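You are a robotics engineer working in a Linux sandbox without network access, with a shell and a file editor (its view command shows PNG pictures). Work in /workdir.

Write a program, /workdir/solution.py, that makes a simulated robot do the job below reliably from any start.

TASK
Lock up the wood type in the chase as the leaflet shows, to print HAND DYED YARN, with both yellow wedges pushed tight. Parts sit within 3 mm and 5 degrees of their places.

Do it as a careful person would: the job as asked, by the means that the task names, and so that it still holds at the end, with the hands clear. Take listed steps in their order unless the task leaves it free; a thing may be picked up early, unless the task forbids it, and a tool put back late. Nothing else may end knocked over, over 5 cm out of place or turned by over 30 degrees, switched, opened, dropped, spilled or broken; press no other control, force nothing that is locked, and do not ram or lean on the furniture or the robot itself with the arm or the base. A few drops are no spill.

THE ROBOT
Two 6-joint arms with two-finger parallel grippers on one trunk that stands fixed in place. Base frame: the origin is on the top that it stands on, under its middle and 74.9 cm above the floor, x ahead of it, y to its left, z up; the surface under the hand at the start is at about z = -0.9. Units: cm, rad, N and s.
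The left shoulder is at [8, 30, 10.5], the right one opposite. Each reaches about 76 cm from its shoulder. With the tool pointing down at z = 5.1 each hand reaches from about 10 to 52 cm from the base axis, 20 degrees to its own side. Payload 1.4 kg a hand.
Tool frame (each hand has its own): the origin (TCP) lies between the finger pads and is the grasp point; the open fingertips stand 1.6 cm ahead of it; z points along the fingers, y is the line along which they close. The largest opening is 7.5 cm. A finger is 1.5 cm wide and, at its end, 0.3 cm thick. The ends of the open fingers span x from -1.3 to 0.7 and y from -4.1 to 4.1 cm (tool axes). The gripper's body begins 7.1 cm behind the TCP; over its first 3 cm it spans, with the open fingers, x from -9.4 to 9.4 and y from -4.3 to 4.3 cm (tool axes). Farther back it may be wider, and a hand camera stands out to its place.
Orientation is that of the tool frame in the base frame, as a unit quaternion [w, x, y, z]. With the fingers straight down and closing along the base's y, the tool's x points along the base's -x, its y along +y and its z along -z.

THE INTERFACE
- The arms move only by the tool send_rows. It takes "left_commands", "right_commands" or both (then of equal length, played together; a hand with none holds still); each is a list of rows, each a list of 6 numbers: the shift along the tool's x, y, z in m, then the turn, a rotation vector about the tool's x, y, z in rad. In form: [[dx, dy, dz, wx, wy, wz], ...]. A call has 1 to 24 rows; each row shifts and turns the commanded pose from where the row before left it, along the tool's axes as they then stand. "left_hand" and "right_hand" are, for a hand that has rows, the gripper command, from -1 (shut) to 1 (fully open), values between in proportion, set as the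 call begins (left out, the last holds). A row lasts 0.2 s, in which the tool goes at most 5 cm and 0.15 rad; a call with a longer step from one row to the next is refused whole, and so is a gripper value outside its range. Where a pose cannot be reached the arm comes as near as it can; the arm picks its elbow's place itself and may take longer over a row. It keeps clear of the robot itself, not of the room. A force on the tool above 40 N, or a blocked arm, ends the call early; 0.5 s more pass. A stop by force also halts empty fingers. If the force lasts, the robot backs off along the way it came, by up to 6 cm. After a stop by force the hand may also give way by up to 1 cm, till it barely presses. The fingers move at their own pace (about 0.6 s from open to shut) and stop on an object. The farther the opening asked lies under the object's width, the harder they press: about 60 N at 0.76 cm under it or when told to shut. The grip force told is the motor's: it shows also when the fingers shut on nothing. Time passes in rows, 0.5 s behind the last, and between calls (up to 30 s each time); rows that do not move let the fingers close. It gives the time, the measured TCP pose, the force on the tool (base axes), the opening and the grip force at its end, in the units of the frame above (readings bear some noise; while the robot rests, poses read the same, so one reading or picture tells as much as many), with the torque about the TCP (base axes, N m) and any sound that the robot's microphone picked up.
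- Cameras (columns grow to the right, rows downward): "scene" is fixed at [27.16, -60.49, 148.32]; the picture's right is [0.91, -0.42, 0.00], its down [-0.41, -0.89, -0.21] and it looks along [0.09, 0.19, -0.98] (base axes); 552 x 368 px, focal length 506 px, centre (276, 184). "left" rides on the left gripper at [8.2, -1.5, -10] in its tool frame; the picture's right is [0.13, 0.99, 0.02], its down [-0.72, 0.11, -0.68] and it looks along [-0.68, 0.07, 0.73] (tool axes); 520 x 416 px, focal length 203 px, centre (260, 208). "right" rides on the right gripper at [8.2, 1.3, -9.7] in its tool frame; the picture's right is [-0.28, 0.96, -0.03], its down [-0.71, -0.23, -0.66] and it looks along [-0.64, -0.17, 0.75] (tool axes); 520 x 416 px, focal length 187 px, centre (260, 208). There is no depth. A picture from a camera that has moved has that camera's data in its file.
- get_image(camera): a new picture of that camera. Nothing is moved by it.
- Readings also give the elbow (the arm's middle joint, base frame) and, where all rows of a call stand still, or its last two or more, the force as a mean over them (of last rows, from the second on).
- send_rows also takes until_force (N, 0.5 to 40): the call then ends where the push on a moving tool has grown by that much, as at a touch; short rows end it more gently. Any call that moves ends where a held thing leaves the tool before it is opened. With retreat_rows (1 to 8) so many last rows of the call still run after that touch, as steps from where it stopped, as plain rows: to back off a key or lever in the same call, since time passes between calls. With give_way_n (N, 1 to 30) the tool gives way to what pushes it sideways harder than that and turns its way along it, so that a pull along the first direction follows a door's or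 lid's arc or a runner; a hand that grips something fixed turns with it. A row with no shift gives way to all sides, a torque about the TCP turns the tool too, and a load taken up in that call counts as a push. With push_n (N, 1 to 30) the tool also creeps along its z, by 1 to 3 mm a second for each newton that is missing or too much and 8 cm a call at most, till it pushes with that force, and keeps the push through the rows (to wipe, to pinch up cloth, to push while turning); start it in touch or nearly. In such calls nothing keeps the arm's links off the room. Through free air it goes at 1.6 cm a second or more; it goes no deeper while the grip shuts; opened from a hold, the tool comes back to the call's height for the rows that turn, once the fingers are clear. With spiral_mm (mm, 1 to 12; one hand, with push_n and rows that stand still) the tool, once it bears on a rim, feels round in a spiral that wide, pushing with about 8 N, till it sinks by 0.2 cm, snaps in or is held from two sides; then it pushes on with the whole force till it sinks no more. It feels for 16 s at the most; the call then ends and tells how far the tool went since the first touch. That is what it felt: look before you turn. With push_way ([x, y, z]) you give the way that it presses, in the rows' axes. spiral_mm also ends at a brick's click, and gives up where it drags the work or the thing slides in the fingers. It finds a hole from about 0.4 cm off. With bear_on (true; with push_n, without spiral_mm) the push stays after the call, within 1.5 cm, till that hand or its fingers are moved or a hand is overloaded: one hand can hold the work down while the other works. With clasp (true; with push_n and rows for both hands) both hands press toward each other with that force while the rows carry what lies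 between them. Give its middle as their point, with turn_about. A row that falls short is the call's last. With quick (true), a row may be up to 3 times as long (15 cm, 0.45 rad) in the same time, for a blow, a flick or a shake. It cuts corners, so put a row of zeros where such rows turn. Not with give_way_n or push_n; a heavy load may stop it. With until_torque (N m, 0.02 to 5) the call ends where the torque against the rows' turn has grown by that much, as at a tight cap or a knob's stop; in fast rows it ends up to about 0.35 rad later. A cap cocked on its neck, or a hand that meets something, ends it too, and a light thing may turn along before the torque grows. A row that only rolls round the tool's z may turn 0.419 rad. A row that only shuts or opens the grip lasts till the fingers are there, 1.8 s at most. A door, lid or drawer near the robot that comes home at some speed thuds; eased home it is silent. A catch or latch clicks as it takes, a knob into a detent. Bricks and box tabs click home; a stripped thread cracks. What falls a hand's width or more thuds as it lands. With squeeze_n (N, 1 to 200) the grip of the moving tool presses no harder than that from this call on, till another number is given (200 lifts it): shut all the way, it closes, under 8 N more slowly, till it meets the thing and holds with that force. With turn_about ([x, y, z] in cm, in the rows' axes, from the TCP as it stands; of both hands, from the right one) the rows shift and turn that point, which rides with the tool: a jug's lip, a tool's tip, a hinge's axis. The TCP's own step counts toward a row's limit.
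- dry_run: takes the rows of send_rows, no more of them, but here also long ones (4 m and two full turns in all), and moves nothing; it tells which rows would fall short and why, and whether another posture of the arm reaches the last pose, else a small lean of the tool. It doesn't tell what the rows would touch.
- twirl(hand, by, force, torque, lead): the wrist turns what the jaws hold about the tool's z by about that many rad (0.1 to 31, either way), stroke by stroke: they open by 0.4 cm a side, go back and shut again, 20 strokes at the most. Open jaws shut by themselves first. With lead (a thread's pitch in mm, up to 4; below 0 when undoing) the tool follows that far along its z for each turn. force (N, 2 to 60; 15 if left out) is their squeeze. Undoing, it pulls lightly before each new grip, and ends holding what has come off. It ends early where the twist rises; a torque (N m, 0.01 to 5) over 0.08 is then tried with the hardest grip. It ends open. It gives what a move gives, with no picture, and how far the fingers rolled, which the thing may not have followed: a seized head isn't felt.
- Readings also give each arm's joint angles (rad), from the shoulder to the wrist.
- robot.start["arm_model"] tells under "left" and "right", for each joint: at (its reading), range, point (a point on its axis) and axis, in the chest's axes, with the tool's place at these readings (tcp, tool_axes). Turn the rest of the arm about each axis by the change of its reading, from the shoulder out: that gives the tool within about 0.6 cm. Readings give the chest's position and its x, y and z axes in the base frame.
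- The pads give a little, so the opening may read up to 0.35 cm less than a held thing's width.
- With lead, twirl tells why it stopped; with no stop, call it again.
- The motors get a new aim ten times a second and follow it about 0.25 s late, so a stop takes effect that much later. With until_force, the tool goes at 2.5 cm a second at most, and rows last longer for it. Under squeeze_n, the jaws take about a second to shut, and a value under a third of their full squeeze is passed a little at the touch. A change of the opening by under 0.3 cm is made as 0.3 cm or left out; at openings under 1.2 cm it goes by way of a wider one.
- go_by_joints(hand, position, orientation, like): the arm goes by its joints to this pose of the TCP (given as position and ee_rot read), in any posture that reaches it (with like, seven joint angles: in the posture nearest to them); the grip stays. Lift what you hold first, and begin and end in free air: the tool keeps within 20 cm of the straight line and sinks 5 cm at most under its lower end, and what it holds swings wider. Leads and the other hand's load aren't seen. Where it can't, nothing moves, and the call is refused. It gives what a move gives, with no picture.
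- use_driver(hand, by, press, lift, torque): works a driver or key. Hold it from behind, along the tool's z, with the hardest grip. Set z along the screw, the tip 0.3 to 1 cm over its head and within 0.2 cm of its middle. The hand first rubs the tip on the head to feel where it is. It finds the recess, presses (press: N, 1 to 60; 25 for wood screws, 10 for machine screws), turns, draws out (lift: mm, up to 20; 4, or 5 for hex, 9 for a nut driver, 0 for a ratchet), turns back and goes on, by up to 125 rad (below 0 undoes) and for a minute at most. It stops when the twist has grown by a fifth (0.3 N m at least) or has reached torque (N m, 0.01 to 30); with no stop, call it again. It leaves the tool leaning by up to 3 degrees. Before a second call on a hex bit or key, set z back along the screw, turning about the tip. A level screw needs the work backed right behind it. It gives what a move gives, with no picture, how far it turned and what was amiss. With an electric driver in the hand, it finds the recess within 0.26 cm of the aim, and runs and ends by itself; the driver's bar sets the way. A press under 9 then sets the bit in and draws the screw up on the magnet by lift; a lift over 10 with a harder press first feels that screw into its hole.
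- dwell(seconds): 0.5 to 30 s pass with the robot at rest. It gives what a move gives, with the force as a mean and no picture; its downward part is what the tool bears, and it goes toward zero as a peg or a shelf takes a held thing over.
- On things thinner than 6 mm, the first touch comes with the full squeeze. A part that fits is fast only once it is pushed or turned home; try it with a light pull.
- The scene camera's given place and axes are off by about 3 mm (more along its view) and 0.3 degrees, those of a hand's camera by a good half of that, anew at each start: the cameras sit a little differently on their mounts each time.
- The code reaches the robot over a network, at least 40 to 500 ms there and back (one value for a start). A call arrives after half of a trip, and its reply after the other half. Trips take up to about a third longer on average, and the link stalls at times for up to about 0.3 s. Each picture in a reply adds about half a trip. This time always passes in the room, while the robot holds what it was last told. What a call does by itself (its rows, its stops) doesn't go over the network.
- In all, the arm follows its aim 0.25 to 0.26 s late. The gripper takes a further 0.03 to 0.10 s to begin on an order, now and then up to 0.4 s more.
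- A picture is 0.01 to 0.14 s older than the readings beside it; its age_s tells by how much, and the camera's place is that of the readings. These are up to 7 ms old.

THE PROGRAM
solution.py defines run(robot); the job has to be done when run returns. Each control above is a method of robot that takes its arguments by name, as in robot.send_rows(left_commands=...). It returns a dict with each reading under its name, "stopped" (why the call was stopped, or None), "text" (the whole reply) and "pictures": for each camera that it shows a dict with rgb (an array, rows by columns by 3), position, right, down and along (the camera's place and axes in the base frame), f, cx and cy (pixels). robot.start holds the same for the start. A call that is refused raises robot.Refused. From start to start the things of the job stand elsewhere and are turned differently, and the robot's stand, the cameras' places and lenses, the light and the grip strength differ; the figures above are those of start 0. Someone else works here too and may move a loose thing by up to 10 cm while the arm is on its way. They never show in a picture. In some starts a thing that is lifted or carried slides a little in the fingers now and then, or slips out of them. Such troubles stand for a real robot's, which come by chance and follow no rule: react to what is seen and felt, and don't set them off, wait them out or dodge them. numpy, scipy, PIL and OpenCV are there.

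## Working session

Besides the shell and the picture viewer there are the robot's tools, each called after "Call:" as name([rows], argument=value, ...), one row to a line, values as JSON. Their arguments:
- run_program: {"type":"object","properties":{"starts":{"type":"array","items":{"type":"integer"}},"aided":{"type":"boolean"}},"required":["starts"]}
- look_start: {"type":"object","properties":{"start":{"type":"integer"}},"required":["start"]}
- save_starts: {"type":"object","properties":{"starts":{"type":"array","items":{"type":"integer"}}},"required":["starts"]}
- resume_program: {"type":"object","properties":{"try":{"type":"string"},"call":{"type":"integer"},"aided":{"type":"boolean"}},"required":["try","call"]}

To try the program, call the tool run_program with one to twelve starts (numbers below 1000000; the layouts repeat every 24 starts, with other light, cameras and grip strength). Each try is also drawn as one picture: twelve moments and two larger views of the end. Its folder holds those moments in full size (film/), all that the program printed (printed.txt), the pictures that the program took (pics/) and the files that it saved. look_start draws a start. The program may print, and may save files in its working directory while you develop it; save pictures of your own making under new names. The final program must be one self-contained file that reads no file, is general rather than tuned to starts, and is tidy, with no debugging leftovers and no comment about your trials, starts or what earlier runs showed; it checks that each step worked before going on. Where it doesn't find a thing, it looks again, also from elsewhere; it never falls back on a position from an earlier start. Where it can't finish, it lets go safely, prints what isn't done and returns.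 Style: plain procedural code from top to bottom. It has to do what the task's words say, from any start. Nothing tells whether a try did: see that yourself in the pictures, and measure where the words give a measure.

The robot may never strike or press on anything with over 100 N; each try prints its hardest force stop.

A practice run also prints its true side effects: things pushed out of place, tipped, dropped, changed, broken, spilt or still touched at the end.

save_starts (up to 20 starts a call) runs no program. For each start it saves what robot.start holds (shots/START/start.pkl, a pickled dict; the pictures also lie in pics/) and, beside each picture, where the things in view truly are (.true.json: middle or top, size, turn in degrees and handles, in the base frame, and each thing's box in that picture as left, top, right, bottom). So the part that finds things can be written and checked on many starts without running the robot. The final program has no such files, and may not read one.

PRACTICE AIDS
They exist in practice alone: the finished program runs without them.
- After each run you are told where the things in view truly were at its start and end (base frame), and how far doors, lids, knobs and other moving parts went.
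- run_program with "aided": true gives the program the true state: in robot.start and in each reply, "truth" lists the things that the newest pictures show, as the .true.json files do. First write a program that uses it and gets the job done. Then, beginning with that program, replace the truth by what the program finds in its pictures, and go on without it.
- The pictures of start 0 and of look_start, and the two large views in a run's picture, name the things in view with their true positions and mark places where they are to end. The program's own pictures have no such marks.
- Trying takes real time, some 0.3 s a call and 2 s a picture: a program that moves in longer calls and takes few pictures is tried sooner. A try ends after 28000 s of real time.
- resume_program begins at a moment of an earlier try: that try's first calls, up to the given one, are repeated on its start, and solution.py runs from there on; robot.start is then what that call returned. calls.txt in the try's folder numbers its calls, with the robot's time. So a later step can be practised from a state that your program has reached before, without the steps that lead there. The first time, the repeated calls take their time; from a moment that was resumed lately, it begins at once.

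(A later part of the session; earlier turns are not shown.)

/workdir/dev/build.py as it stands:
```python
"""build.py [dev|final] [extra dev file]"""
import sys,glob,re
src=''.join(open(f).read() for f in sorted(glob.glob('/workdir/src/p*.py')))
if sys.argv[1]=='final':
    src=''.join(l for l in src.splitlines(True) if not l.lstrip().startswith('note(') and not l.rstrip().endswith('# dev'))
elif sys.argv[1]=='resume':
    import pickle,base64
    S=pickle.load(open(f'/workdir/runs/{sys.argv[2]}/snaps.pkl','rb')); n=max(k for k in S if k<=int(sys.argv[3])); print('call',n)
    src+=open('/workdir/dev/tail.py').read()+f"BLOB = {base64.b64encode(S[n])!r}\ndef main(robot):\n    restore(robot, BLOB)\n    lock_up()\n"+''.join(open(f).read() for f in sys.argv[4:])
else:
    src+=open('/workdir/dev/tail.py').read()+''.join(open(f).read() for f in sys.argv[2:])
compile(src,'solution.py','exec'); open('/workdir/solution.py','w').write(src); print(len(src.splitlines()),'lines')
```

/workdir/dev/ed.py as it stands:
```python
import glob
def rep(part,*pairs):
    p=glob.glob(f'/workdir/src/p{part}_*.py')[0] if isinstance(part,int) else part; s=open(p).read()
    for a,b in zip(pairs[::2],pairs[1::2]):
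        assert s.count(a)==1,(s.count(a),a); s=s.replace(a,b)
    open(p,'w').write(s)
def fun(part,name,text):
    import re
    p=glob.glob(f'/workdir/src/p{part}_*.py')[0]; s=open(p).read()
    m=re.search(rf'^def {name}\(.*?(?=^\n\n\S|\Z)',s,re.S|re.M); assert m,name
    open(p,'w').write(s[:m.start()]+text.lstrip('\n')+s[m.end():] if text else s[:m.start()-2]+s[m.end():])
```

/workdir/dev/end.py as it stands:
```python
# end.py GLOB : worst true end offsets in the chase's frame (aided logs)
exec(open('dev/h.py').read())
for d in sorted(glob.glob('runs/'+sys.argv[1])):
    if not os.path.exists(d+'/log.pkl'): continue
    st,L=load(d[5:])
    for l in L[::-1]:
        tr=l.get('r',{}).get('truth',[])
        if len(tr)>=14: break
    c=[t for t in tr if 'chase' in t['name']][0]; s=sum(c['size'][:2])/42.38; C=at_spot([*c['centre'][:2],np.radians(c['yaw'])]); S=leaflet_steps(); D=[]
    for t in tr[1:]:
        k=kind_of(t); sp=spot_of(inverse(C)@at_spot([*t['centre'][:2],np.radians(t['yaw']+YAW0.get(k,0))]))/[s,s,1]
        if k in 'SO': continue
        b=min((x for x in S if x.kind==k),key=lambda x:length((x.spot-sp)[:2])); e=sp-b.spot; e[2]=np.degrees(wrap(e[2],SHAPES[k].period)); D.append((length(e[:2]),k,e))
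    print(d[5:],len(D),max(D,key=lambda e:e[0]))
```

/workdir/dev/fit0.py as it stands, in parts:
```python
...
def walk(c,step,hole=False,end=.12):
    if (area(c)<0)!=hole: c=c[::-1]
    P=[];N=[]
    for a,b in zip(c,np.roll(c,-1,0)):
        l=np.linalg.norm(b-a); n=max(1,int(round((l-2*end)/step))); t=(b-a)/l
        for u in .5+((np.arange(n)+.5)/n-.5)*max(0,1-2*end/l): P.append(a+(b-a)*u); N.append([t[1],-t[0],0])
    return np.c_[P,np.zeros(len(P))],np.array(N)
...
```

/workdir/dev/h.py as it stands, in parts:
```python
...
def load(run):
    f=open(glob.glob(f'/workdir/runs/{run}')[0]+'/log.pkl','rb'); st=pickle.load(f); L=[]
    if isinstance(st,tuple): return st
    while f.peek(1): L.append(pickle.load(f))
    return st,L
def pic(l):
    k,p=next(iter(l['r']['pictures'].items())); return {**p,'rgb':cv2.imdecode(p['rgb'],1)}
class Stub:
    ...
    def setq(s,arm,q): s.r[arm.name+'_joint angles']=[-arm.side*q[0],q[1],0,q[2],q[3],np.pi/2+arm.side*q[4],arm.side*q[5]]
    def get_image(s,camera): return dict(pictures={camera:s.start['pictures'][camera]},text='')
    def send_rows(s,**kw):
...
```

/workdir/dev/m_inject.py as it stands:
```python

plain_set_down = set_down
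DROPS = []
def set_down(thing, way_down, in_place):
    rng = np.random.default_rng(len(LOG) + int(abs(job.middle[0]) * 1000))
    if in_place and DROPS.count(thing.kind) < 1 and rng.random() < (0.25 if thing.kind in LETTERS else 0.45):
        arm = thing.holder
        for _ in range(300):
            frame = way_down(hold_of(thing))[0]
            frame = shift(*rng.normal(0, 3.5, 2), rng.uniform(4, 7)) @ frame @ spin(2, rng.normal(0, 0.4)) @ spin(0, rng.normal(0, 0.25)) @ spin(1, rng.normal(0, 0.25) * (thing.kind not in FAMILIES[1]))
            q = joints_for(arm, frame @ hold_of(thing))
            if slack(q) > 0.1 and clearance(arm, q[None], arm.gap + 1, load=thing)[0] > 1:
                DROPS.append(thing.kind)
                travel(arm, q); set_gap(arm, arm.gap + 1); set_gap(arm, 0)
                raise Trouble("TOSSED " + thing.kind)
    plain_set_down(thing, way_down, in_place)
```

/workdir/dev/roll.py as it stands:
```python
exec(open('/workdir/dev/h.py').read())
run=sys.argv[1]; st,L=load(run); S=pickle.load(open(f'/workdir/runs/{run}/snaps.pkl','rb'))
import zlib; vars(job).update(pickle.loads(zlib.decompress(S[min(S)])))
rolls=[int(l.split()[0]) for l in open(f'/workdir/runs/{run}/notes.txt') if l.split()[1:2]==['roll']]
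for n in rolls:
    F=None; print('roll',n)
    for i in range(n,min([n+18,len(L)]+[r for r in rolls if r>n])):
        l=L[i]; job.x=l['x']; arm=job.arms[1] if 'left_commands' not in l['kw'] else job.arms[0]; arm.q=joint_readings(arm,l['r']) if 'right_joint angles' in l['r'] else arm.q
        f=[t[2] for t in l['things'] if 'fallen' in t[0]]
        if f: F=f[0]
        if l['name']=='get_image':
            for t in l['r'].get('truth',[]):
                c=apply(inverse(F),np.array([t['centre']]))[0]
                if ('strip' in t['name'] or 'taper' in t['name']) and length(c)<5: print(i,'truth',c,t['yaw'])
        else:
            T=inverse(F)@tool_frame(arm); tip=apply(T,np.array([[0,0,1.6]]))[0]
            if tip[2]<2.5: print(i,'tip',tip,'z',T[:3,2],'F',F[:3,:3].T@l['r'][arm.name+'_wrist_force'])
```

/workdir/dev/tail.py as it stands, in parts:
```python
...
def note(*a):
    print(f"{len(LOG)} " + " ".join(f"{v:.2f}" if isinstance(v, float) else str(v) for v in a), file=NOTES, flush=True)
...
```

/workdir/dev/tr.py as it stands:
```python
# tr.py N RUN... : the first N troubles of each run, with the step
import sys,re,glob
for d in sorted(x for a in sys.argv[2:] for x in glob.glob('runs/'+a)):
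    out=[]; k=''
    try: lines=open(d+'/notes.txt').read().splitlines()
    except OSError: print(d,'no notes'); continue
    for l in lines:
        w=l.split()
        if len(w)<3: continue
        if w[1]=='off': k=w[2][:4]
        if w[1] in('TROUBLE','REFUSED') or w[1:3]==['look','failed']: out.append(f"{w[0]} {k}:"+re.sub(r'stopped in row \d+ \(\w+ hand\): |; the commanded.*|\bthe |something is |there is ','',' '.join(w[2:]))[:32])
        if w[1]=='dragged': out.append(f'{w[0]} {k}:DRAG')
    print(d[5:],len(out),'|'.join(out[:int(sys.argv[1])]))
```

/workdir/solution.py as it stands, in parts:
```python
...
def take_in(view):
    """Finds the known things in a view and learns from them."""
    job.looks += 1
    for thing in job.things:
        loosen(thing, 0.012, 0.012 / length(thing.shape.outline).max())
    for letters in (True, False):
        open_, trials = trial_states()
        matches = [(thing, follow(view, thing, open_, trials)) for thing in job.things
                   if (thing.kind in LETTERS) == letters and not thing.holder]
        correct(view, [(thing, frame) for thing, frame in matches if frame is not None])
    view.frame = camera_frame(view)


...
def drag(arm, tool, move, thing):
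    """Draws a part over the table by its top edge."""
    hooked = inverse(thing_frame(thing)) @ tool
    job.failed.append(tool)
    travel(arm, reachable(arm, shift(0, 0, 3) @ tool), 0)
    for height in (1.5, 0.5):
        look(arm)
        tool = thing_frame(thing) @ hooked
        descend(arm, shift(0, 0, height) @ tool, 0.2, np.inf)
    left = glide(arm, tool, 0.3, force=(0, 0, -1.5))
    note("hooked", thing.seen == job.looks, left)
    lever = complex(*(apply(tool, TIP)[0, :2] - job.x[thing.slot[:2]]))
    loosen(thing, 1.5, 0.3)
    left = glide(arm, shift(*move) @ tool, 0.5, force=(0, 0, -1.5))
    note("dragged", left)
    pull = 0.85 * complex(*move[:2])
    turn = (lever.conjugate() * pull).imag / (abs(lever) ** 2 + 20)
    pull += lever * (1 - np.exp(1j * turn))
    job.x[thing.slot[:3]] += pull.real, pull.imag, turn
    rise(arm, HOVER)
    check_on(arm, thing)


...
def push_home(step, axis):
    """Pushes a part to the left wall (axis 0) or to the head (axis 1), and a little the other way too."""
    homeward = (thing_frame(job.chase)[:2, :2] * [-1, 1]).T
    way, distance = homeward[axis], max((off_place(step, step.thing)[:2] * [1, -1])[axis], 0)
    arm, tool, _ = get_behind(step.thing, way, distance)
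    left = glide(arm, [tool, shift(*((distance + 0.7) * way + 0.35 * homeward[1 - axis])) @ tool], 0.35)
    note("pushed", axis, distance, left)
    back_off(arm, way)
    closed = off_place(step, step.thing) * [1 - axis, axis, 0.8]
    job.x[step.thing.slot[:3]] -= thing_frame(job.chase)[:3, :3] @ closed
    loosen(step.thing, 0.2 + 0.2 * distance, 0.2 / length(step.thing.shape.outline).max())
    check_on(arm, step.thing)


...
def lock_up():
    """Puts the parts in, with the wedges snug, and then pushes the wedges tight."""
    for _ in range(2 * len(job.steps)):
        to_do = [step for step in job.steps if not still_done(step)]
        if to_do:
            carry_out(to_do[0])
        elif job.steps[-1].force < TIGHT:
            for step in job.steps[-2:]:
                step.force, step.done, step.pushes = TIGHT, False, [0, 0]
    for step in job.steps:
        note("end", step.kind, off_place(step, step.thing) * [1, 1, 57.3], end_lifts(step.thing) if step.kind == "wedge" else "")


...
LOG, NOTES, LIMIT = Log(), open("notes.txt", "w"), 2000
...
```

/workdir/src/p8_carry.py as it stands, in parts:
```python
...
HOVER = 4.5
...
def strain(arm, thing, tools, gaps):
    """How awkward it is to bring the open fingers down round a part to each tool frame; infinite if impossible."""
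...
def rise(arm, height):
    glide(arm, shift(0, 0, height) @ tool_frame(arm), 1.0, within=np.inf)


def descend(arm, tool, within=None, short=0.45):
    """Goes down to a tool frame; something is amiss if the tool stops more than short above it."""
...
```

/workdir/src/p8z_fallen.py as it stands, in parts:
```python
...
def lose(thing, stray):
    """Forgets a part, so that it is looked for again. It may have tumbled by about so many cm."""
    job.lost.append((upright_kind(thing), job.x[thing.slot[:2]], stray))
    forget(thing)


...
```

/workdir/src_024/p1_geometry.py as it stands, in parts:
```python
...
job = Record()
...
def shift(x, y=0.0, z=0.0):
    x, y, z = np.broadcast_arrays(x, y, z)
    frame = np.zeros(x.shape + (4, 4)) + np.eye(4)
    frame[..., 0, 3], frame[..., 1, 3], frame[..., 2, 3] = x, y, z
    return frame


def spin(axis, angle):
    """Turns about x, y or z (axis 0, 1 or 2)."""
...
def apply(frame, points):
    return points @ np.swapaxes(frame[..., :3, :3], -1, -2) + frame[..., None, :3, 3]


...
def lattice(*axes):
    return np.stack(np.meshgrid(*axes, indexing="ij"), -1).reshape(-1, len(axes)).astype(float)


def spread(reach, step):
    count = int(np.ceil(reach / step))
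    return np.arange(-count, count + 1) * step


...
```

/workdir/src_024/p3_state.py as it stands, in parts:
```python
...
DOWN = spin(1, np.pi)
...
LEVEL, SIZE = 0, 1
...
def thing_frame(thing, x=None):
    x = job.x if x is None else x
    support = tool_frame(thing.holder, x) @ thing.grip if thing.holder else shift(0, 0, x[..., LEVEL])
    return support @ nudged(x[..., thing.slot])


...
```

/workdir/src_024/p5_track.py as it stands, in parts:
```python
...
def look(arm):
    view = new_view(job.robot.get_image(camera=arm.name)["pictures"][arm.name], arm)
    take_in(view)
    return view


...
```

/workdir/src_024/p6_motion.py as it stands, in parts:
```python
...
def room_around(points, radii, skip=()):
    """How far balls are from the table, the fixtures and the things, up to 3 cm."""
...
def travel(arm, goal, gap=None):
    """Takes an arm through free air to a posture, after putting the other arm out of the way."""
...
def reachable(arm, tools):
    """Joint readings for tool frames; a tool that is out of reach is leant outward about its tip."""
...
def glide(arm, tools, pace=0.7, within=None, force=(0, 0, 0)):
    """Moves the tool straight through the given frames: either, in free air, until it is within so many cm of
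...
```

```bash
cd /workdir && cp runs/027_start55/snaps.pkl runs/035_start55/snaps.pkl; python dev/roll.py 035_start55 | tail -22; ls runs/035_start55/film | tail -4; ls runs/035_start55/pics | tail -4
```

```text
24 truth [-0.36 -0.55  0.88] 22.0
25 tip [-0.55  0.01  1.86] z [ 0.  0. -1.] F [-0.83  1.42 -0.8 ]
26 tip [-0.45 -0.15  1.37] z [ 0.01 -0.   -1.  ] F [0.03 2.47 1.9 ]
27 tip [-0.94 -0.29  1.42] z [ 0.05 -0.01 -1.  ] F [1.99 1.46 5.8 ]
29 truth [-0.48 -0.56  0.88] 22.0
31 truth [-0.48 -0.56  0.88] 22.0
32 truth [0.3  0.33 0.88] 22.0
roll 33
34 truth [0.26 0.45 0.88] 22.0
36 truth [0.27 0.36 0.88] 22.0
37 tip [0.46 0.04 1.66] z [-0.15  0.   -0.99] F [ 0.65 -2.64  0.5 ]
38 tip [0.38 0.03 1.43] z [-0.15  0.   -0.99] F [-0.51  1.93  1.  ]
39 tip [1.98 0.44 0.19] z [-0.19  0.03 -0.98] F [ 0.8  -5.19  0.7 ]
41 truth [0.28 0.37 0.88] 22.0
44 truth [0.28 0.37 0.88] 22.0
45 truth [0.3  0.33 0.88] 22.0
roll 46
50 truth [0.31 0.39 0.88] 22.0
52 truth [0.32 0.37 0.88] 22.0
53 tip [ 0.48 -0.04  1.85] z [-0.3  -0.   -0.95] F [ 1.28  1.32 -1.4 ]
54 tip [0.71 0.05 1.4 ] z [-0.29  0.   -0.96] F [ 1.43  0.61 -0.4 ]
55 tip [2.98 0.1  0.23] z [-0.3   0.   -0.95] F [ 2.17  0.85 -0.8 ]
08_1466s.png
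09_1538s.png
10_1538s.png
11_1538s.png
563_left.json
563_left.png
566_left.json
566_left.png
```

View /workdir/runs/035_start55/film.png

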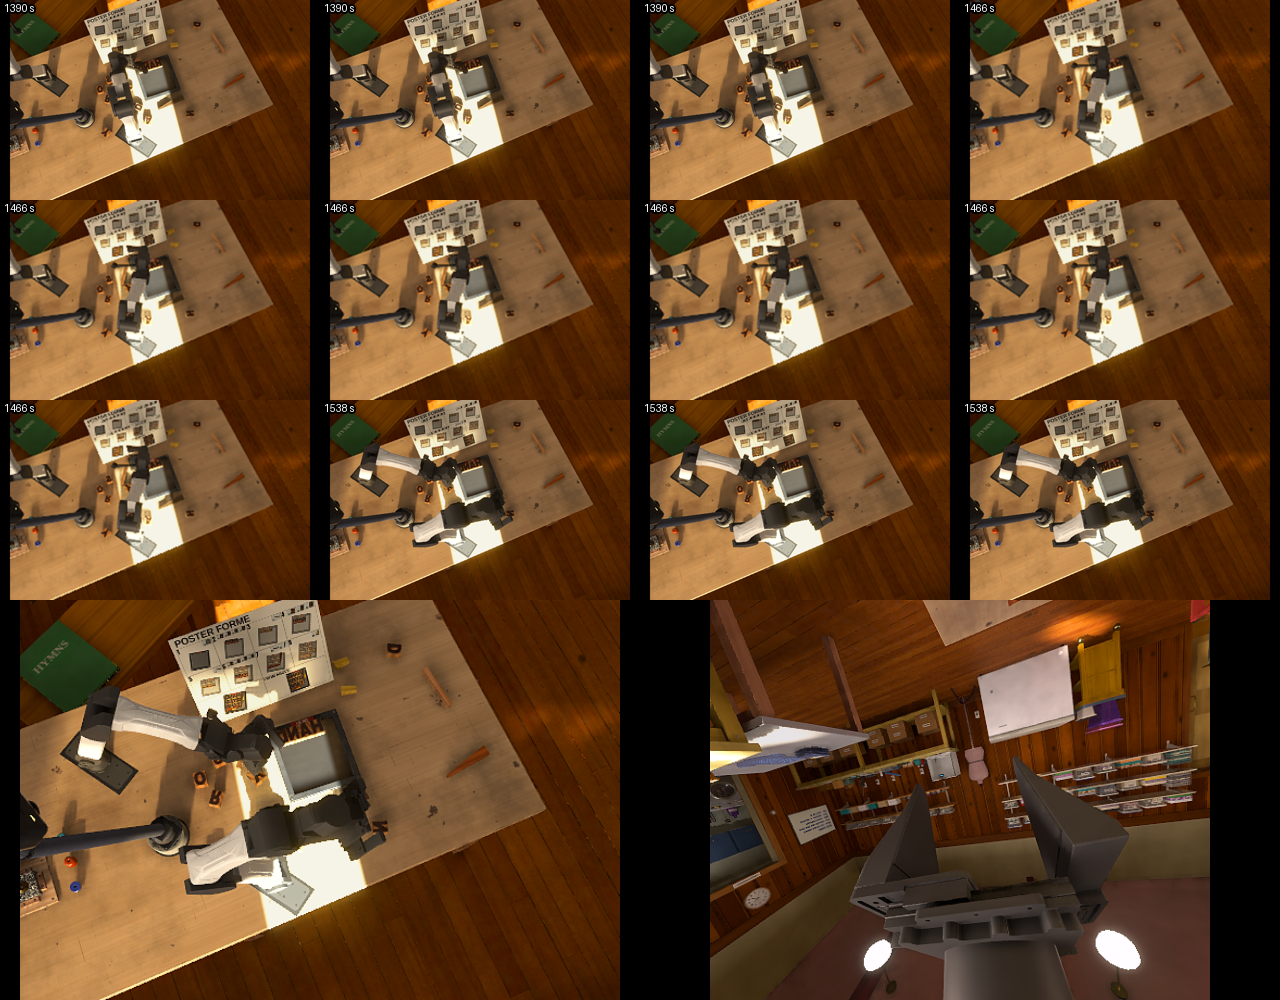

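```bash
cd /workdir && python - <<'EOF'
exec(open('/workdir/dev/h.py').read())
st,L=load('035_start55')
for i,l in enumerate(L[-12:],len(L)-12): print(i,l['name'],len(l['r'].get('truth',[0]*99)), l['r']['text'][-100:].replace('\n',' ') if l['name']=='get_image' else '')
import cv2
P=[pic(l)['rgb'] for l in L if l['name']=='get_image']
cv2.imwrite('v/a.png',np.hstack([p[::-1,::-1,::-1] for p in P[-3:]]))
EOF
```

```text
49 send_rows 16 
50 get_image 16 taken
51 send_rows 16 
52 get_image 16 taken
53 send_rows 16 
54 send_rows 16 
55 send_rows 0 
56 send_rows 0 
57 get_image 0 taken
58 send_rows 0 
59 send_rows 0 
60 get_image 0 taken
```

View /workdir/v/a.png

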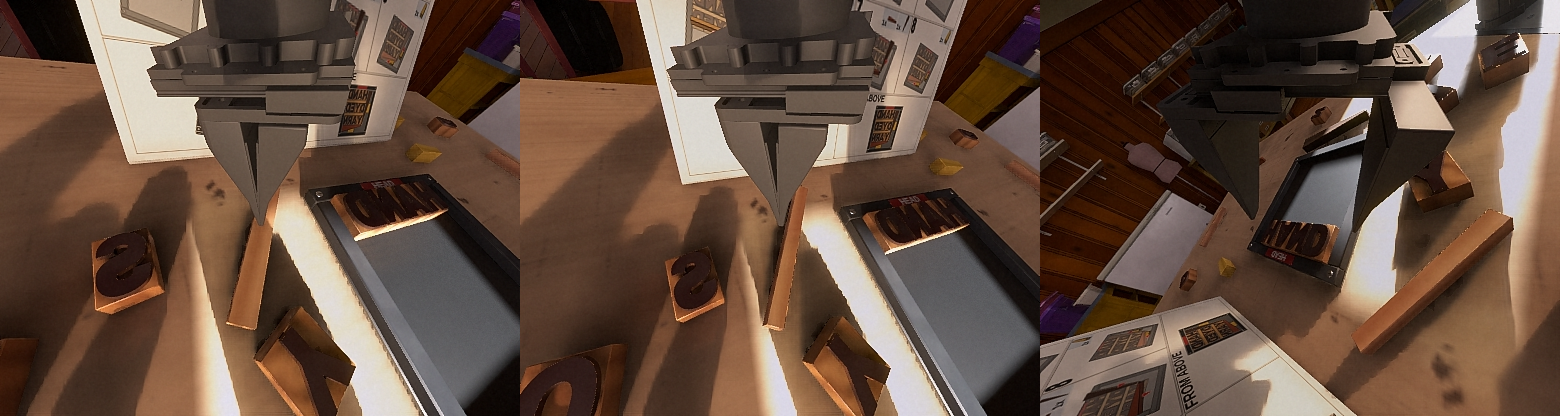

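```bash
cd /workdir && cat > /tmp/e.py <<'EOF'
exec(open('dev/ed.py').read())
fun('8z','roll_over','''
def roll_over(thing):
    """Rolls a long, fallen part over one edge, with the shut fingers on its top. False if there is no room."""
    half, top = thing.shape.outline[:, 0].max() * job.x[SIZE], thing.shape.top * job.x[SIZE]
    sides = [np.pi] if "taper fallen on face 1" in thing.kind else [0, np.pi]
    side, yaw, lean, tilt, along = lattice(sides, [-np.pi / 2, np.pi / 2], [0, 0.15, 0.3], spread(0.6, 0.15), spread(3, 1.5)).T
    edges, fingers = spin(2, side) @ shift(half), spin(1, lean) @ spin(0, tilt) @ spin(2, yaw) @ DOWN @ shift(0, 0, -1.6)
    strokes = edges @ shift([[-0.6], [2.6]], along, [[top], [top - 0.75]]) @ fingers
    room = room_around(apply(thing_frame(thing) @ edges, lattice([top], spread(7, 1), [1.2])), 0, [thing]).min(1)
    first, last = thing_frame(thing) @ strokes
    awkward = np.interp(room, [0.3, 1.1], [3, 0], np.inf) + 3 * tilt ** 2 + 0.2 * along ** 2 + job.chance.random(len(room))
    costs = np.array([awkward + strain(arm, thing, first, 0) + strain(arm, thing, last, 0) for arm in job.arms])
    note("roll", costs.min())
    if costs.min() > 12:
        return False
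    arm, stroke = job.arms[costs.min(1).argmin()], strokes[:, costs.min(0).argmin()]
    travel(arm, reachable(arm, shift(0, 0, 3) @ thing_frame(thing) @ stroke[0]), 0)
    for height in (1.5, 0.5):
        look(arm)
        descend(arm, shift(0, 0, height) @ thing_frame(thing) @ stroke[0], 0.15, np.inf)
    for tool, force in zip(thing_frame(thing) @ stroke, (3, 9)):
        glide(arm, tool, 0.25, force=(0, 0, -force))
    rise(arm, HOVER)
    lose(thing, 1.5 if "taper" in thing.kind else 0)
    return True
''')
EOF
python /tmp/e.py; python dev/build.py dev dev/m_inject.py; python dev/w1.py 024_start57 024_start59; grep -E "nudge|ink|another letter|read" runs/024_*/notes.txt | grep -v ink | cut -c1-140 | head -20
```

```text
2618 lines
runs/024_start55/notes.txt:1054 read again O [18.1   2.32  2.4 ] ('O', array([18.1 ,  2.32,  2.39]), 0.7488460666412404, 0.17629755877986975
runs/024_start55/notes.txt:1060 read again S [25.62  2.01  2.57] ('S', array([25.65,  1.99,  2.58]), 0.5417194607903623, 0.23428528143831862
runs/024_start55/notes.txt:1184 nudge strip fallen on face 1 [1.11 1.42 0.  ]
runs/024_start55/notes.txt:1701 nudge strip fallen on face 1 [-1.1  -1.42  0.  ]
```

View /workdir/v/cu.png

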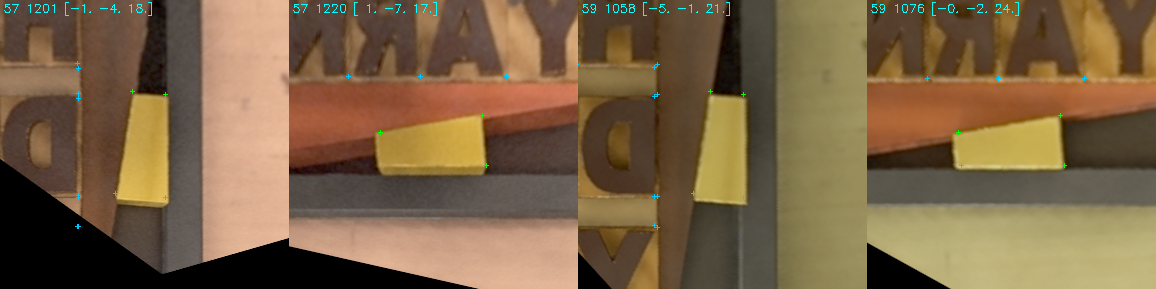

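Call:
run_program(starts=[53,55,56,58,41,42], aided=true)

```text
start 53: the program ran to its end; ended at 2554 s after 1020 calls; force stops 0; side effects: none; picture: runs/036_start53/film.png
truly, at the start (base frame, cm): iron chase middle [41.0, -18.7, 0.1], turned -47.0 degrees; letter d block middle [46.5, -2.7, 0.4], turned -48.0 degrees; letter n block middle [37.1, 10.6, 0.4], turned -148.0 degrees; letter a block middle [63.0, -35.8, 0.4], turned -165.0 degrees; letter h block middle [65.1, -54.7, 0.4], turned 98.0 degrees; furniture strip middle [51.0, -42.0, 0.1], turned -121.0 degrees; letter d block middle [9.0, -9.0, 0.4], turned -161.0 degrees; letter e block middle [-2.6, -10.8, 0.4], turned 145.0 degrees; letter y block middle [37.5, 2.3, 0.4], turned 128.0 degrees; letter d block middle [64.6, -28.7, 0.4], turned 109.0 degrees; furniture strip middle [43.4, -40.2, 0.1], turned -104.0 degrees; letter n block middle [25.5, -37.4, 0.4], turned -165.0 degrees; letter r block middle [15.5, -20.9, 0.4], turned 33.0 degrees; letter a block middle [22.2, -12.3, 0.4], turned 24.0 degrees; letter y block middle [31.7, -5.7, 0.4], turned -26.0 degrees; dark taper stick middle [28.2, -27.8, 0.1], turned -41.0 degrees
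truly, at the end (base frame, cm): iron chase middle [41.0, -18.7, 0.1], turned -47.0 degrees; letter d block middle [37.7, -12.5, 0.9], turned -47.0 degrees; letter n block middle [33.7, -16.1, 0.9], turned -47.0 degrees; letter a block middle [37.9, -20.7, 0.9], turned -47.0 degrees; letter h block middle [48.3, -16.2, 0.9], turned 133.0 degrees; furniture strip middle [43.0, -14.4, 0.6], turned -47.0 degrees; letter d block middle [41.6, -8.9, 0.9], turned -47.0 degrees; letter e block middle [39.8, -14.8, 0.9], turned -47.0 degrees; letter y block middle [40.3, -23.3, 0.9], turned -47.0 degrees; letter d block middle [44.4, -19.8, 0.9], turned -47.0 degrees; furniture strip middle [39.1, -18.0, 0.6], turned 133.0 degrees; letter n block middle [43.8, -11.3, 0.9], turned 133.0 degrees; letter r block middle [35.8, -18.3, 0.9], turned -47.0 degrees; letter a block middle [46.1, -13.8, 0.9], turned -47.0 degrees; letter y block middle [42.0, -17.3, 0.9], turned -47.0 degrees; dark taper stick middle [46.6, -22.1, 0.6], turned 43.0 degrees
calls 1020 real 2905 cpu 369 mem 508

start 55: the program ran to its end; ended at 3338 s after 1253 calls; force stops 1, the hardest at 40 N; side effects: none; picture: runs/036_start55/film.png
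truly, at the start (base frame, cm): iron chase middle [41.0, -19.7, 0.9], turned -38.0 degrees; letter d block middle [81.5, -21.2, 1.2], turned 28.0 degrees; letter n block middle [33.2, 1.0, 1.2], turned 123.0 degrees; letter a block middle [17.8, -29.6, 1.2], turned 110.0 degrees; letter h block middle [24.2, -37.8, 1.2], turned -104.0 degrees; furniture strip middle [56.8, -30.4, 0.9], turned -120.0 degrees; letter e block middle [14.7, -19.6, 1.2], turned -29.0 degrees; letter y block middle [0.2, -14.5, 1.2], turned 81.0 degrees; letter d block middle [22.1, 13.3, 1.2], turned -22.0 degrees; furniture strip middle [78.5, -38.0, 0.9], turned 63.0 degrees; letter n block middle [33.6, -46.2, 1.2], turned 37.0 degrees; letter r block middle [15.5, -4.5, 1.2], turned 110.0 degrees; letter a block middle [13.8, 9.5, 1.2], turned -67.0 degrees; letter y block middle [27.1, -9.9, 1.2], turned 169.0 degrees; dark taper stick middle [32.7, -34.8, 0.9], turned -24.0 degrees; red taper stick middle [63.1, -56.3, 0.9], turned 153.0 degrees
truly, at the end (base frame, cm): iron chase middle [41.0, -19.7, 0.9], turned -38.0 degrees; letter d block middle [44.8, -20.3, 1.7], turned -38.0 degrees; letter n block middle [33.2, -18.3, 1.7], turned 142.0 degrees; letter a block middle [38.3, -22.3, 1.7], turned -38.0 degrees; letter h block middle [48.2, -15.9, 1.7], turned 142.0 degrees; furniture strip middle [42.4, -14.9, 1.4], turned 142.0 degrees; letter d block middle [40.0, -9.6, 1.7], turned -38.0 degrees; letter e block middle [39.2, -15.9, 1.7], turned -38.0 degrees; letter y block middle [41.9, -18.0, 1.7], turned -38.0 degrees; letter d block middle [36.6, -14.0, 1.7], turned -38.0 degrees; furniture strip middle [39.0, -19.3, 1.4], turned -38.0 degrees; letter n block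 middle [42.7, -11.6, 1.7], turned -38.0 degrees; letter r block middle [35.6, -20.2, 1.7], turned -38.0 degrees; letter a block middle [45.4, -13.7, 1.7], turned -38.0 degrees; letter y block middle [41.2, -24.5, 1.7], turned -38.0 degrees; dark taper stick middle [47.4, -22.2, 1.4], turned 52.0 degrees
calls 1253 real 3582 cpu 544 mem 651

start 56: the program ran to its end; ended at 2097 s after 764 calls; force stops 0; side effects: none; picture: runs/036_start56/film.png
truly, at the start (base frame, cm): iron chase middle [36.3, -28.6, 0.6], turned -79.0 degrees; letter d block middle [50.1, -22.8, 0.9], turned 17.0 degrees; letter n block middle [35.3, -14.5, 0.9], turned -117.0 degrees; letter a block middle [27.5, 0.4, 0.9], turned 79.0 degrees; letter h block middle [22.8, -66.3, 0.9], turned -52.0 degrees; furniture strip middle [25.1, -47.1, 0.7], turned 5.0 degrees; letter d block middle [20.7, -13.7, 0.9], turned 11.0 degrees; letter e block middle [49.2, -54.9, 0.9], turned 72.0 degrees; letter y block middle [46.3, 2.0, 0.9], turned 151.0 degrees; letter d block middle [21.7, -40.5, 0.9], turned 161.0 degrees; furniture strip middle [57.0, -62.6, 0.7], turned 13.0 degrees; letter n block middle [17.3, -24.2, 0.9], turned 68.0 degrees; letter r block middle [12.0, -2.8, 0.9], turned 36.0 degrees; letter a block middle [43.6, -44.8, 0.9], turned 136.0 degrees; letter y block middle [52.2, -43.1, 0.9], turned -97.0 degrees; dark taper stick middle [33.3, -57.1, 0.7], turned 20.0 degrees
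truly, at the end (base frame, cm): iron chase middle [36.3, -28.6, 0.6], turned -79.0 degrees; letter d block middle [36.8, -21.9, 1.4], turned -79.0 degrees; letter n block middle [42.4, -24.0, 1.4], turned 101.0 degrees; letter a block middle [43.1, -27.2, 1.4], turned -79.0 degrees; letter h block middle [43.7, -30.4, 1.4], turned -79.0 degrees; furniture strip middle [40.2, -26.1, 1.2], turned -79.0 degrees; letter d block middle [41.8, -20.9, 1.4], turned -79.0 degrees; letter e block middle [37.3, -24.9, 1.4], turned -79.0 degrees; letter y block middle [33.5, -32.2, 1.4], turned -79.0 degrees; letter d block middle [38.6, -31.4, 1.4], turned -79.0 degrees; furniture strip middle [35.1, -27.1, 1.2], turned 101.0 degrees; letter n block middle [31.6, -22.8, 1.4], turned 101.0 degrees; letter r block middle [32.2, -25.7, 1.4], turned -79.0 degrees; letter a block middle [32.8, -28.7, 1.4], turned -79.0 degrees; letter y block middle [37.9, -28.0, 1.4], turned -79.0 degrees; dark taper stick middle [39.2, -34.4, 1.2], turned 11.0 degrees
calls 764 real 2445 cpu 345 mem 516

start 58: the program ran to its end; ended at 2930 s after 1134 calls; force stops 0; side effects: none; picture: runs/036_start58/film.png
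truly, at the start (base frame, cm): iron chase middle [41.8, -20.6, 0.5], turned -45.0 degrees; letter d block middle [3.3, -10.7, 0.8], turned 45.0 degrees; letter n block middle [13.8, -23.6, 0.8], turned 86.0 degrees; letter a block middle [33.7, 5.5, 0.8], turned -34.0 degrees; letter h block middle [17.2, 3.4, 0.8], turned 13.0 degrees; furniture strip middle [24.9, -31.8, 0.6], turned -179.0 degrees; letter d block middle [21.8, 13.8, 0.8], turned -18.0 degrees; letter e block middle [34.8, 17.5, 0.8], turned 56.0 degrees; letter y block middle [19.2, -13.5, 0.8], turned 89.0 degrees; letter d block middle [39.4, -0.5, 0.8], turned -113.0 degrees; furniture strip middle [52.9, -37.2, 0.6], turned 46.0 degrees; letter n block middle [73.2, -32.5, 0.8], turned 160.0 degrees; letter r block middle [48.5, -35.4, 0.8], turned -153.0 degrees; letter a block middle [26.0, -7.6, 0.8], turned 80.0 degrees; letter y block middle [60.6, -23.8, 0.8], turned -50.0 degrees; dark taper stick middle [56.7, -40.1, 0.6], turned 48.0 degrees
truly, at the end (base frame, cm): iron chase middle [41.8, -20.6, 0.5], turned -45.0 degrees; letter d block middle [45.7, -21.8, 1.4], turned -45.0 degrees; letter n block middle [44.6, -12.3, 1.4], turned 135.0 degrees; letter a block middle [33.7, 5.5, 0.8], turned -34.0 degrees; letter h block middle [49.9, -17.6, 1.4], turned -45.0 degrees; furniture strip middle [43.8, -15.8, 1.1], turned 135.0 degrees; letter d block middle [37.9, -14.0, 1.4], turned -45.0 degrees; letter e block middle [40.3, -16.5, 1.4], turned -45.0 degrees; letter y block middle [42.9, -19.1, 1.4], turned -45.0 degrees; letter d block middle [42.0, -9.8, 1.4], turned -45.0 degrees; furniture strip middle [52.9, -37.2, 0.6], turned 46.0 degrees; letter n block middle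 [73.2, -32.5, 0.8], turned 160.0 degrees; letter r block middle [48.5, -35.4, 0.8], turned -153.0 degrees; letter a block middle [47.2, -14.9, 1.4], turned -45.0 degrees; letter y block middle [34.0, -7.5, 0.8], turned 128.0 degrees; dark taper stick middle [56.7, -40.1, 0.6], turned 48.0 degrees
Giving up: something is in the way down
Not done: part 8 (Y) is not in its place.
Not done: part 10 (strip) is not in its place.
Not done: part 11 (N) is not in its place.
Not done: part 12 (R) is not in its place.
Not done: part 13 (A) is not in its place.
Not done: part 14 (Y) is not in its place.
Not done: part 15 (dark taper) is not in its place.
Not done: part 16 (red taper) is not in its place.
Not done: part 17 (wedge) is not in its place.
Not done: part 18 (wedge) is not in its place.
calls 1134 real 3347 cpu 549 mem 514

start 41: the program ran to its end; ended at 3195 s after 1340 calls; force stops 0; side effects: none; picture: runs/036_start41/film.png
truly, at the start (base frame, cm): iron chase middle [48.1, -26.0, 0.0], turned -49.0 degrees; letter d block middle [56.8, -37.2, 0.3], turned -75.0 degrees; letter n block middle [68.1, -61.5, 0.3], turned -95.0 degrees; letter a block middle [34.2, -39.2, 0.3], turned -18.0 degrees; letter h block middle [66.9, -28.5, 0.3], turned -47.0 degrees; furniture strip middle [72.6, -38.9, 0.1], turned 115.0 degrees; letter d block middle [20.4, -29.3, 0.3], turned 36.0 degrees; letter e block middle [12.4, -16.1, 0.3], turned -112.0 degrees; letter y block middle [45.8, 11.9, 0.3], turned -15.0 degrees; letter d block middle [19.0, -11.0, 0.3], turned 145.0 degrees; furniture strip middle [42.7, -49.3, 0.1], turned -46.0 degrees; letter n block middle [27.6, -15.9, 0.3], turned 125.0 degrees; letter r block middle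 [33.4, -12.5, 0.3], turned 161.0 degrees; letter a block middle [25.4, -7.9, 0.3], turned 131.0 degrees; letter y block middle [44.2, -5.5, 0.3], turned -163.0 degrees; dark taper stick middle [46.2, -68.5, 0.1], turned 54.0 degrees
truly, at the end (base frame, cm): iron chase middle [48.1, -26.0, 0.0], turned -49.0 degrees; letter d block middle [45.1, -19.9, 0.8], turned -49.0 degrees; letter n block middle [41.1, -23.3, 0.8], turned -49.0 degrees; letter a block middle [45.1, -27.9, 0.8], turned -49.0 degrees; letter h block middle [55.4, -23.8, 0.8], turned -49.0 degrees; furniture strip middle [46.3, -25.3, 0.6], turned 131.0 degrees; letter d block middle [51.5, -27.2, 0.8], turned -49.0 degrees; letter e block middle [47.1, -22.2, 0.8], turned -49.0 degrees; letter y block middle [47.4, -30.5, 0.8], turned -49.0 degrees; letter d block middle [49.0, -16.4, 0.8], turned -49.0 degrees; furniture strip middle [50.2, -21.8, 0.6], turned -49.0 degrees; letter n block middle [51.1, -18.8, 0.8], turned -49.0 degrees; letter r block middle [43.0, -25.5, 0.8], turned -49.0 degrees; letter a block middle [53.3, -21.3, 0.8], turned -49.0 degrees; letter y block middle [49.2, -24.6, 0.8], turned -49.0 degrees; dark taper stick middle [53.5, -29.6, 0.6], turned 41.0 degrees
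calls 1340 real 3635 cpu 555 mem 500

start 42: the program ran to its end; ended at 3651 s after 1358 calls; force stops 0; side effects: none; picture: runs/036_start42/film.png
truly, at the start (base frame, cm): iron chase middle [29.2, -28.4, 0.2], turned -88.0 degrees; letter d block middle [43.3, -20.3, 0.4], turned 106.0 degrees; letter n block middle [20.0, 7.2, 0.4], turned -41.0 degrees; letter a block middle [7.0, -7.8, 0.4], turned -171.0 degrees; letter h block middle [33.9, -68.9, 0.4], turned 138.0 degrees; furniture strip middle [60.7, -58.5, 0.2], turned 85.0 degrees; letter d block middle [14.5, -29.5, 0.4], turned -144.0 degrees; letter e block middle [44.2, -51.6, 0.4], turned 91.0 degrees; letter y block middle [47.3, -63.0, 0.4], turned 29.0 degrees; letter d block middle [46.3, -0.1, 0.4], turned -90.0 degrees; furniture strip middle [26.4, -50.4, 0.2], turned 23.0 degrees; letter n block middle [13.8, -12.3, 0.4], turned 76.0 degrees; letter r block middle [19.3, -7.9, 0.4], turned -60.0 degrees; letter a block middle [41.7, -14.4, 0.4], turned -98.0 degrees; letter y block middle [26.7, -10.7, 0.4], turned 46.0 degrees; dark taper stick middle [4.5, -55.6, 0.2], turned 178.0 degrees
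truly, at the end (base frame, cm): iron chase middle [29.2, -28.4, 0.2], turned -88.0 degrees; letter d block middle [35.9, -21.5, 1.0], turned -88.0 degrees; letter n block middle [25.4, -21.9, 1.0], turned -88.0 degrees; letter a block middle [25.7, -28.0, 1.0], turned -88.0 degrees; letter h block middle [36.3, -31.3, 1.0], turned -88.0 degrees; furniture strip middle [28.2, -26.7, 0.7], turned 92.0 degrees; letter d block middle [31.1, -31.5, 1.0], turned -88.0 degrees; letter e block middle [30.8, -24.8, 1.0], turned -88.0 degrees; letter y block middle [25.8, -31.5, 1.0], turned -88.0 degrees; letter d block middle [30.7, -21.7, 1.0], turned -88.0 degrees; furniture strip middle [33.5, -26.5, 0.7], turned 92.0 degrees; letter n block middle [36.0, -24.7, 1.0], turned -88.0 degrees; letter r block middle [25.5, -24.8, 1.0], turned -88.0 degrees; letter a block middle [36.2, -27.9, 1.0], turned -88.0 degrees; letter y block middle [30.9, -28.0, 1.0], turned -88.0 degrees; dark taper stick middle [31.2, -34.6, 0.7], turned 2.0 degrees
calls 1358 real 3892 cpu 566 mem 509
```

```bash
cd /workdir && python dev/tr.py 40 '036_*' | cut -c1-900; python dev/end.py '036_*' | cut -c1-200; grep -E " roll |STOP.*40 N" runs/036_*/notes.txt | cut -c1-150 | tr '\n' ';'; python dev/w1.py 036_start53 036_start55 036_start56 036_start41 036_start42
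```

```text
036_start41 13 62 D:TOSSED D|183 H:fingers have missed H|186 H:H is not where it was|195 H:H is gone|300 E:TOSSED E|590 stri:DRAG|603 stri:DRAG|639 stri:TOSSED strip|686 N:DRAG|699 N:TOSSED N|919 dark:held thing left tool|961 dark:TOSSED dark taper|1143 red:TOSSED red taper
036_start42 10 63 D:TOSSED D|266 E:TOSSED E|696 Y:TOSSED Y|728 D:DRAG|733 D:arm was blocked (arm near robot'|745 D:DRAG|785 stri:DRAG|818 stri:TOSSED strip|1081 red:TOSSED red taper|1274 wedg:TOSSED wedge
036_start53 6 124 A:TOSSED A|167 H:DRAG|214 stri:TOSSED strip|617 N:TOSSED N|809 red:TOSSED red taper|859 wedg:TOSSED wedge
036_start55 17 138 D:D is not where it was|146 D:D is gone|221 A:arm fell short|263 H:TOSSED H|440 D:DRAG|450 D:DRAG|463 D:DRAG|524 stri:DRAG|535 stri:DRAG|546 stri:DRAG|659 A:arm fell short|749 dark:TOSSED dark taper|769 dark:force on tool passed its limit a|906 red:TOSSED red taper|1023 wedg:TOSSED wedge|1142 wedg:DRAG|1155 wedg:DRAG
036_start56 2 326 stri:TOSSED strip|619 red:TOSSED red taper
036_start58 39 150 H:TOSSED H|200 stri:TOSSED strip|283 E:TOSSED E|335 Y:TOSSED Y|352 Y:held thing left tool|401 D:TOSSED D|418 D:held thing left tool|426 D:Y is gone|582 Y:in way down|591 Y:in way down|616 Y:in way down|624 Y:in way down|652 Y:in way down|660 Y:in way down|680 Y:held thing left tool|697 Y:held thing left tool|727 Y:in way down|735 Y:in way down|763 Y:in way down|771 Y:in way down|797 Y:in way down|807 Y:in way down|837 Y:in way down|844 Y:in way down|871 Y:in way down|880 Y:in way down|910 Y:in way down|917 Y:in way down|942 Y:in way down|949 Y:in way down|977 Y:in way down|984 Y:in way down|1011 Y:in way down|1019 Y:in way down|1047 Y:in way down|1056 Y:in way down|1085 Y:in way down|1093 Y:in way down|1119 Y:in way down
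036_start41 15 (np.float64(0.07478192803562274), 'A', array([0.07, 0.03, 0.  ]))
036_start42 15 (np.float64(0.10565241945077555), 'A', array([-0.09,  0.05,  0.  ]))
036_start53 15 (np.float64(0.11358237030435413), 'Y', array([-0.1 , -0.05,  0.  ]))
036_start55 15 (np.float64(0.10774739379838737), 'A', array([0.1 , 0.03, 0.  ]))
036_start56 15 (np.float64(0.12141893188110857), 'Y', array([0.09, 0.08, 0.  ]))
036_start58 14 (np.float64(39.01345255933742), 'red taper', array([38.89, -3.07, 25.  ]))
runs/036_start41/notes.txt:1045 roll 0.49;runs/036_start41/notes.txt:1066 roll 0.97;runs/036_start42/notes.txt:846 roll 0.63;runs/036_start42/notes.txt:1108 roll 0.24;runs/036_start42/notes.txt:1128 roll 0.08;runs/036_start42/notes.txt:1145 roll 0.05;runs/036_start53/notes.txt:401 roll 1.20;runs/036_start53/notes.txt:440 roll 0.75;runs/036_start53/notes.txt:480 roll 0.45;runs/036_start53/notes.txt:518 roll 0.97;runs/036_start53/notes.txt:558 roll 0.93;runs/036_start55/notes.txt:757 roll 0.26;runs/036_start55/notes.txt:769 STOP stopped in row 17 (right hand): the force on the tool passed its limit at 40 N (the readings are from after the st;runs/036_start55/notes.txt:771 roll 0.39;runs/036_start55/notes.txt:792 roll 0.60;runs/036_start55/notes.txt:814 roll 0.55;runs/036_start55/notes.txt:933 roll 0.18;
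```

View /workdir/v/cu.png

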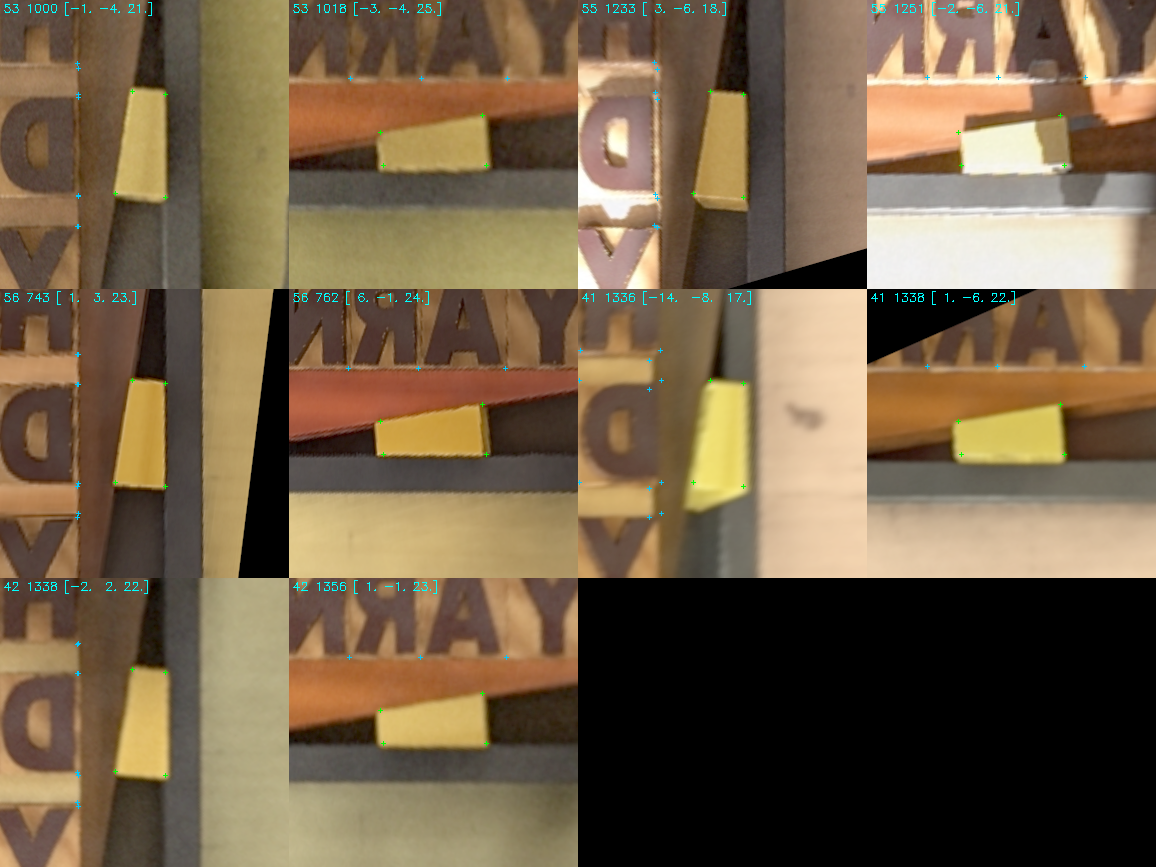

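```bash
cd /workdir && cat > /tmp/e.py <<'EOF'
exec(open('dev/ed.py').read())
rep(9,'''    for thing in job.things:
        if thing.empty_grips > 1:
''','''    for thing in job.things:
        if any(step.done and thing is step.thing for step in job.steps):
            continue
        if thing.empty_grips > 1:
''','''    left = glide(arm, [tool, shift(*((distance + 0.7) * way + 0.35 * homeward[1 - axis])) @ tool], 0.35)
    note("pushed", axis, distance, left)
''','''    glide(arm, [tool, shift(*((distance + 0.7) * way + 0.35 * homeward[1 - axis])) @ tool], 0.35)
    note("pushed", axis, distance)
''','''    for step in job.steps:
        note("end"''','''    for step in job.steps:  # dev
        note("end"''')
rep(8,'''    left = glide(arm, tool, 0.3, force=(0, 0, -1.5))
    note("hooked", thing.seen == job.looks, left)
''','''    glide(arm, tool, 0.3, force=(0, 0, -1.5))
''','''    left = glide(arm, shift(*move) @ tool, 0.5, force=(0, 0, -1.5))
    note("dragged", left)
''','''    glide(arm, shift(*move) @ tool, 0.5, force=(0, 0, -1.5))
    note("dragged")
''')
rep('src/p8z_fallen.py','(3, 9))','(3, 9 if top < 2 * half else 5))')
EOF
python /tmp/e.py; cat > dev/lint.py <<'EOF'
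import ast,builtins,re
src=open('/workdir/solution.py').read(); T=ast.parse(src)
loads={n.id for n in ast.walk(T) if isinstance(n,ast.Name) and isinstance(n.ctx,ast.Load)}
top=set()
for n in T.body:
    if isinstance(n,(ast.FunctionDef,ast.ClassDef)): top.add(n.name)
    elif isinstance(n,(ast.Import,ast.ImportFrom)): top|={a.asname or a.name for a in n.names}
    else: top|={m.id for m in ast.walk(n) if isinstance(m,ast.Name) and isinstance(m.ctx,ast.Store)}
print('unused top',top-loads)
for f in T.body:
    if isinstance(f,ast.FunctionDef):
        st={n.id for n in ast.walk(f) if isinstance(n,ast.Name) and isinstance(n.ctx,ast.Store)}|{a.arg for a in ast.walk(f) if isinstance(a,ast.arg)}|{n.name for n in ast.walk(f) if isinstance(n,(ast.ExceptHandler,ast.FunctionDef)) and n.name and n is not f}
        ld={n.id for n in ast.walk(f) if isinstance(n,ast.Name) and isinstance(n.ctx,ast.Load)}
        if st-ld-{'_'}: print(f.name,'unused',st-ld-{'_'})
        if ld-st-top-set(dir(builtins)): print(f.name,'UNDEFINED',ld-st-top-set(dir(builtins)))
al={n.attr for n in ast.walk(T) if isinstance(n,ast.Attribute) and isinstance(n.ctx,ast.Load)}
as_={n.attr for n in ast.walk(T) if isinstance(n,ast.Attribute) and isinstance(n.ctx,ast.Store)}|{k.arg for n in ast.walk(T) if isinstance(n,ast.Call) and getattr(n.func,'id','')=='Record' for k in n.keywords}
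print('unused attrs',as_-al)
L=src.splitlines(); print('long lines',sum(len(l)>120 for l in L),max(map(len,L)))
print([l for l in L if re.search(r'truth|print\(|open\(|LOG|# dev',l)])
EOF
python dev/build.py final && python dev/lint.py; sed -n 1,30p solution.py
```

```text
2511 lines
unused top {'run'}
look_from_best unused {'trouble'}
turn_up unused {'hold'}
put_aside unused {'hold'}
unused attrs set()
long lines 46 146
['    best.lead, best.outline = best.score - max(rivals, default=0), footprint(best.kind, best.spot)', 'def footprint(kind, spot, margin=0):', '    taken = [footprint(thing.kind, job.x[thing.slot[:3]]) for thing in known] + FEET + job.phantoms', '              if not any(overlap(footprint(kinds[0], spot_of(near)), other) for other in taken)]', '            find.score -= 0.1 * any(overlap(footprint(find.kind, find.spot, 0.5), other, 0.01) for other in taken)', '        rivals = [thing for thing in job.things if overlap(find.outline, footprint(thing.kind, job.x[thing.slot[:3]]))]', '    outline, side, share = footprint(thing.kind, spot_of(frame)), around.astype(int), around % 1', '    corners = footprint(thing.kind, spot_of(frame))', '            job.phantoms.append(footprint(thing.kind, job.x[thing.slot[:3]]))', '        print("Giving up:", reason)', '            print(f"Not done: part {number} ({step.kind}) is not in its place.")', '            print(f"Not done: part {number} (wedge) is not tight.")']
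"""Locks up wood type in a chase, to print HAND DYED YARN.

The hand cameras find the parts. One Kalman filter keeps the parts' places together with the errors of the
arms, so that every picture also calibrates the arm that took it. Each part is set down a little off its place,
pushed home with the fingertips and checked by sight, in the leaflet's order.

Units are cm, rad and N. A frame is a 4 x 4 matrix, a spot is (x, y, yaw).
"""
from itertools import islice
from types import SimpleNamespace as Record

import cv2
import numpy as np
from scipy.spatial import KDTree
from scipy.spatial.distance import cdist
from scipy.spatial.transform import Rotation

job = Record()


class Trouble(Exception):
    """A move has not worked; it may be tried again."""


class GiveUp(Exception):
    """The job cannot be finished."""


# ---------------------------------------------------------------- geometry
```

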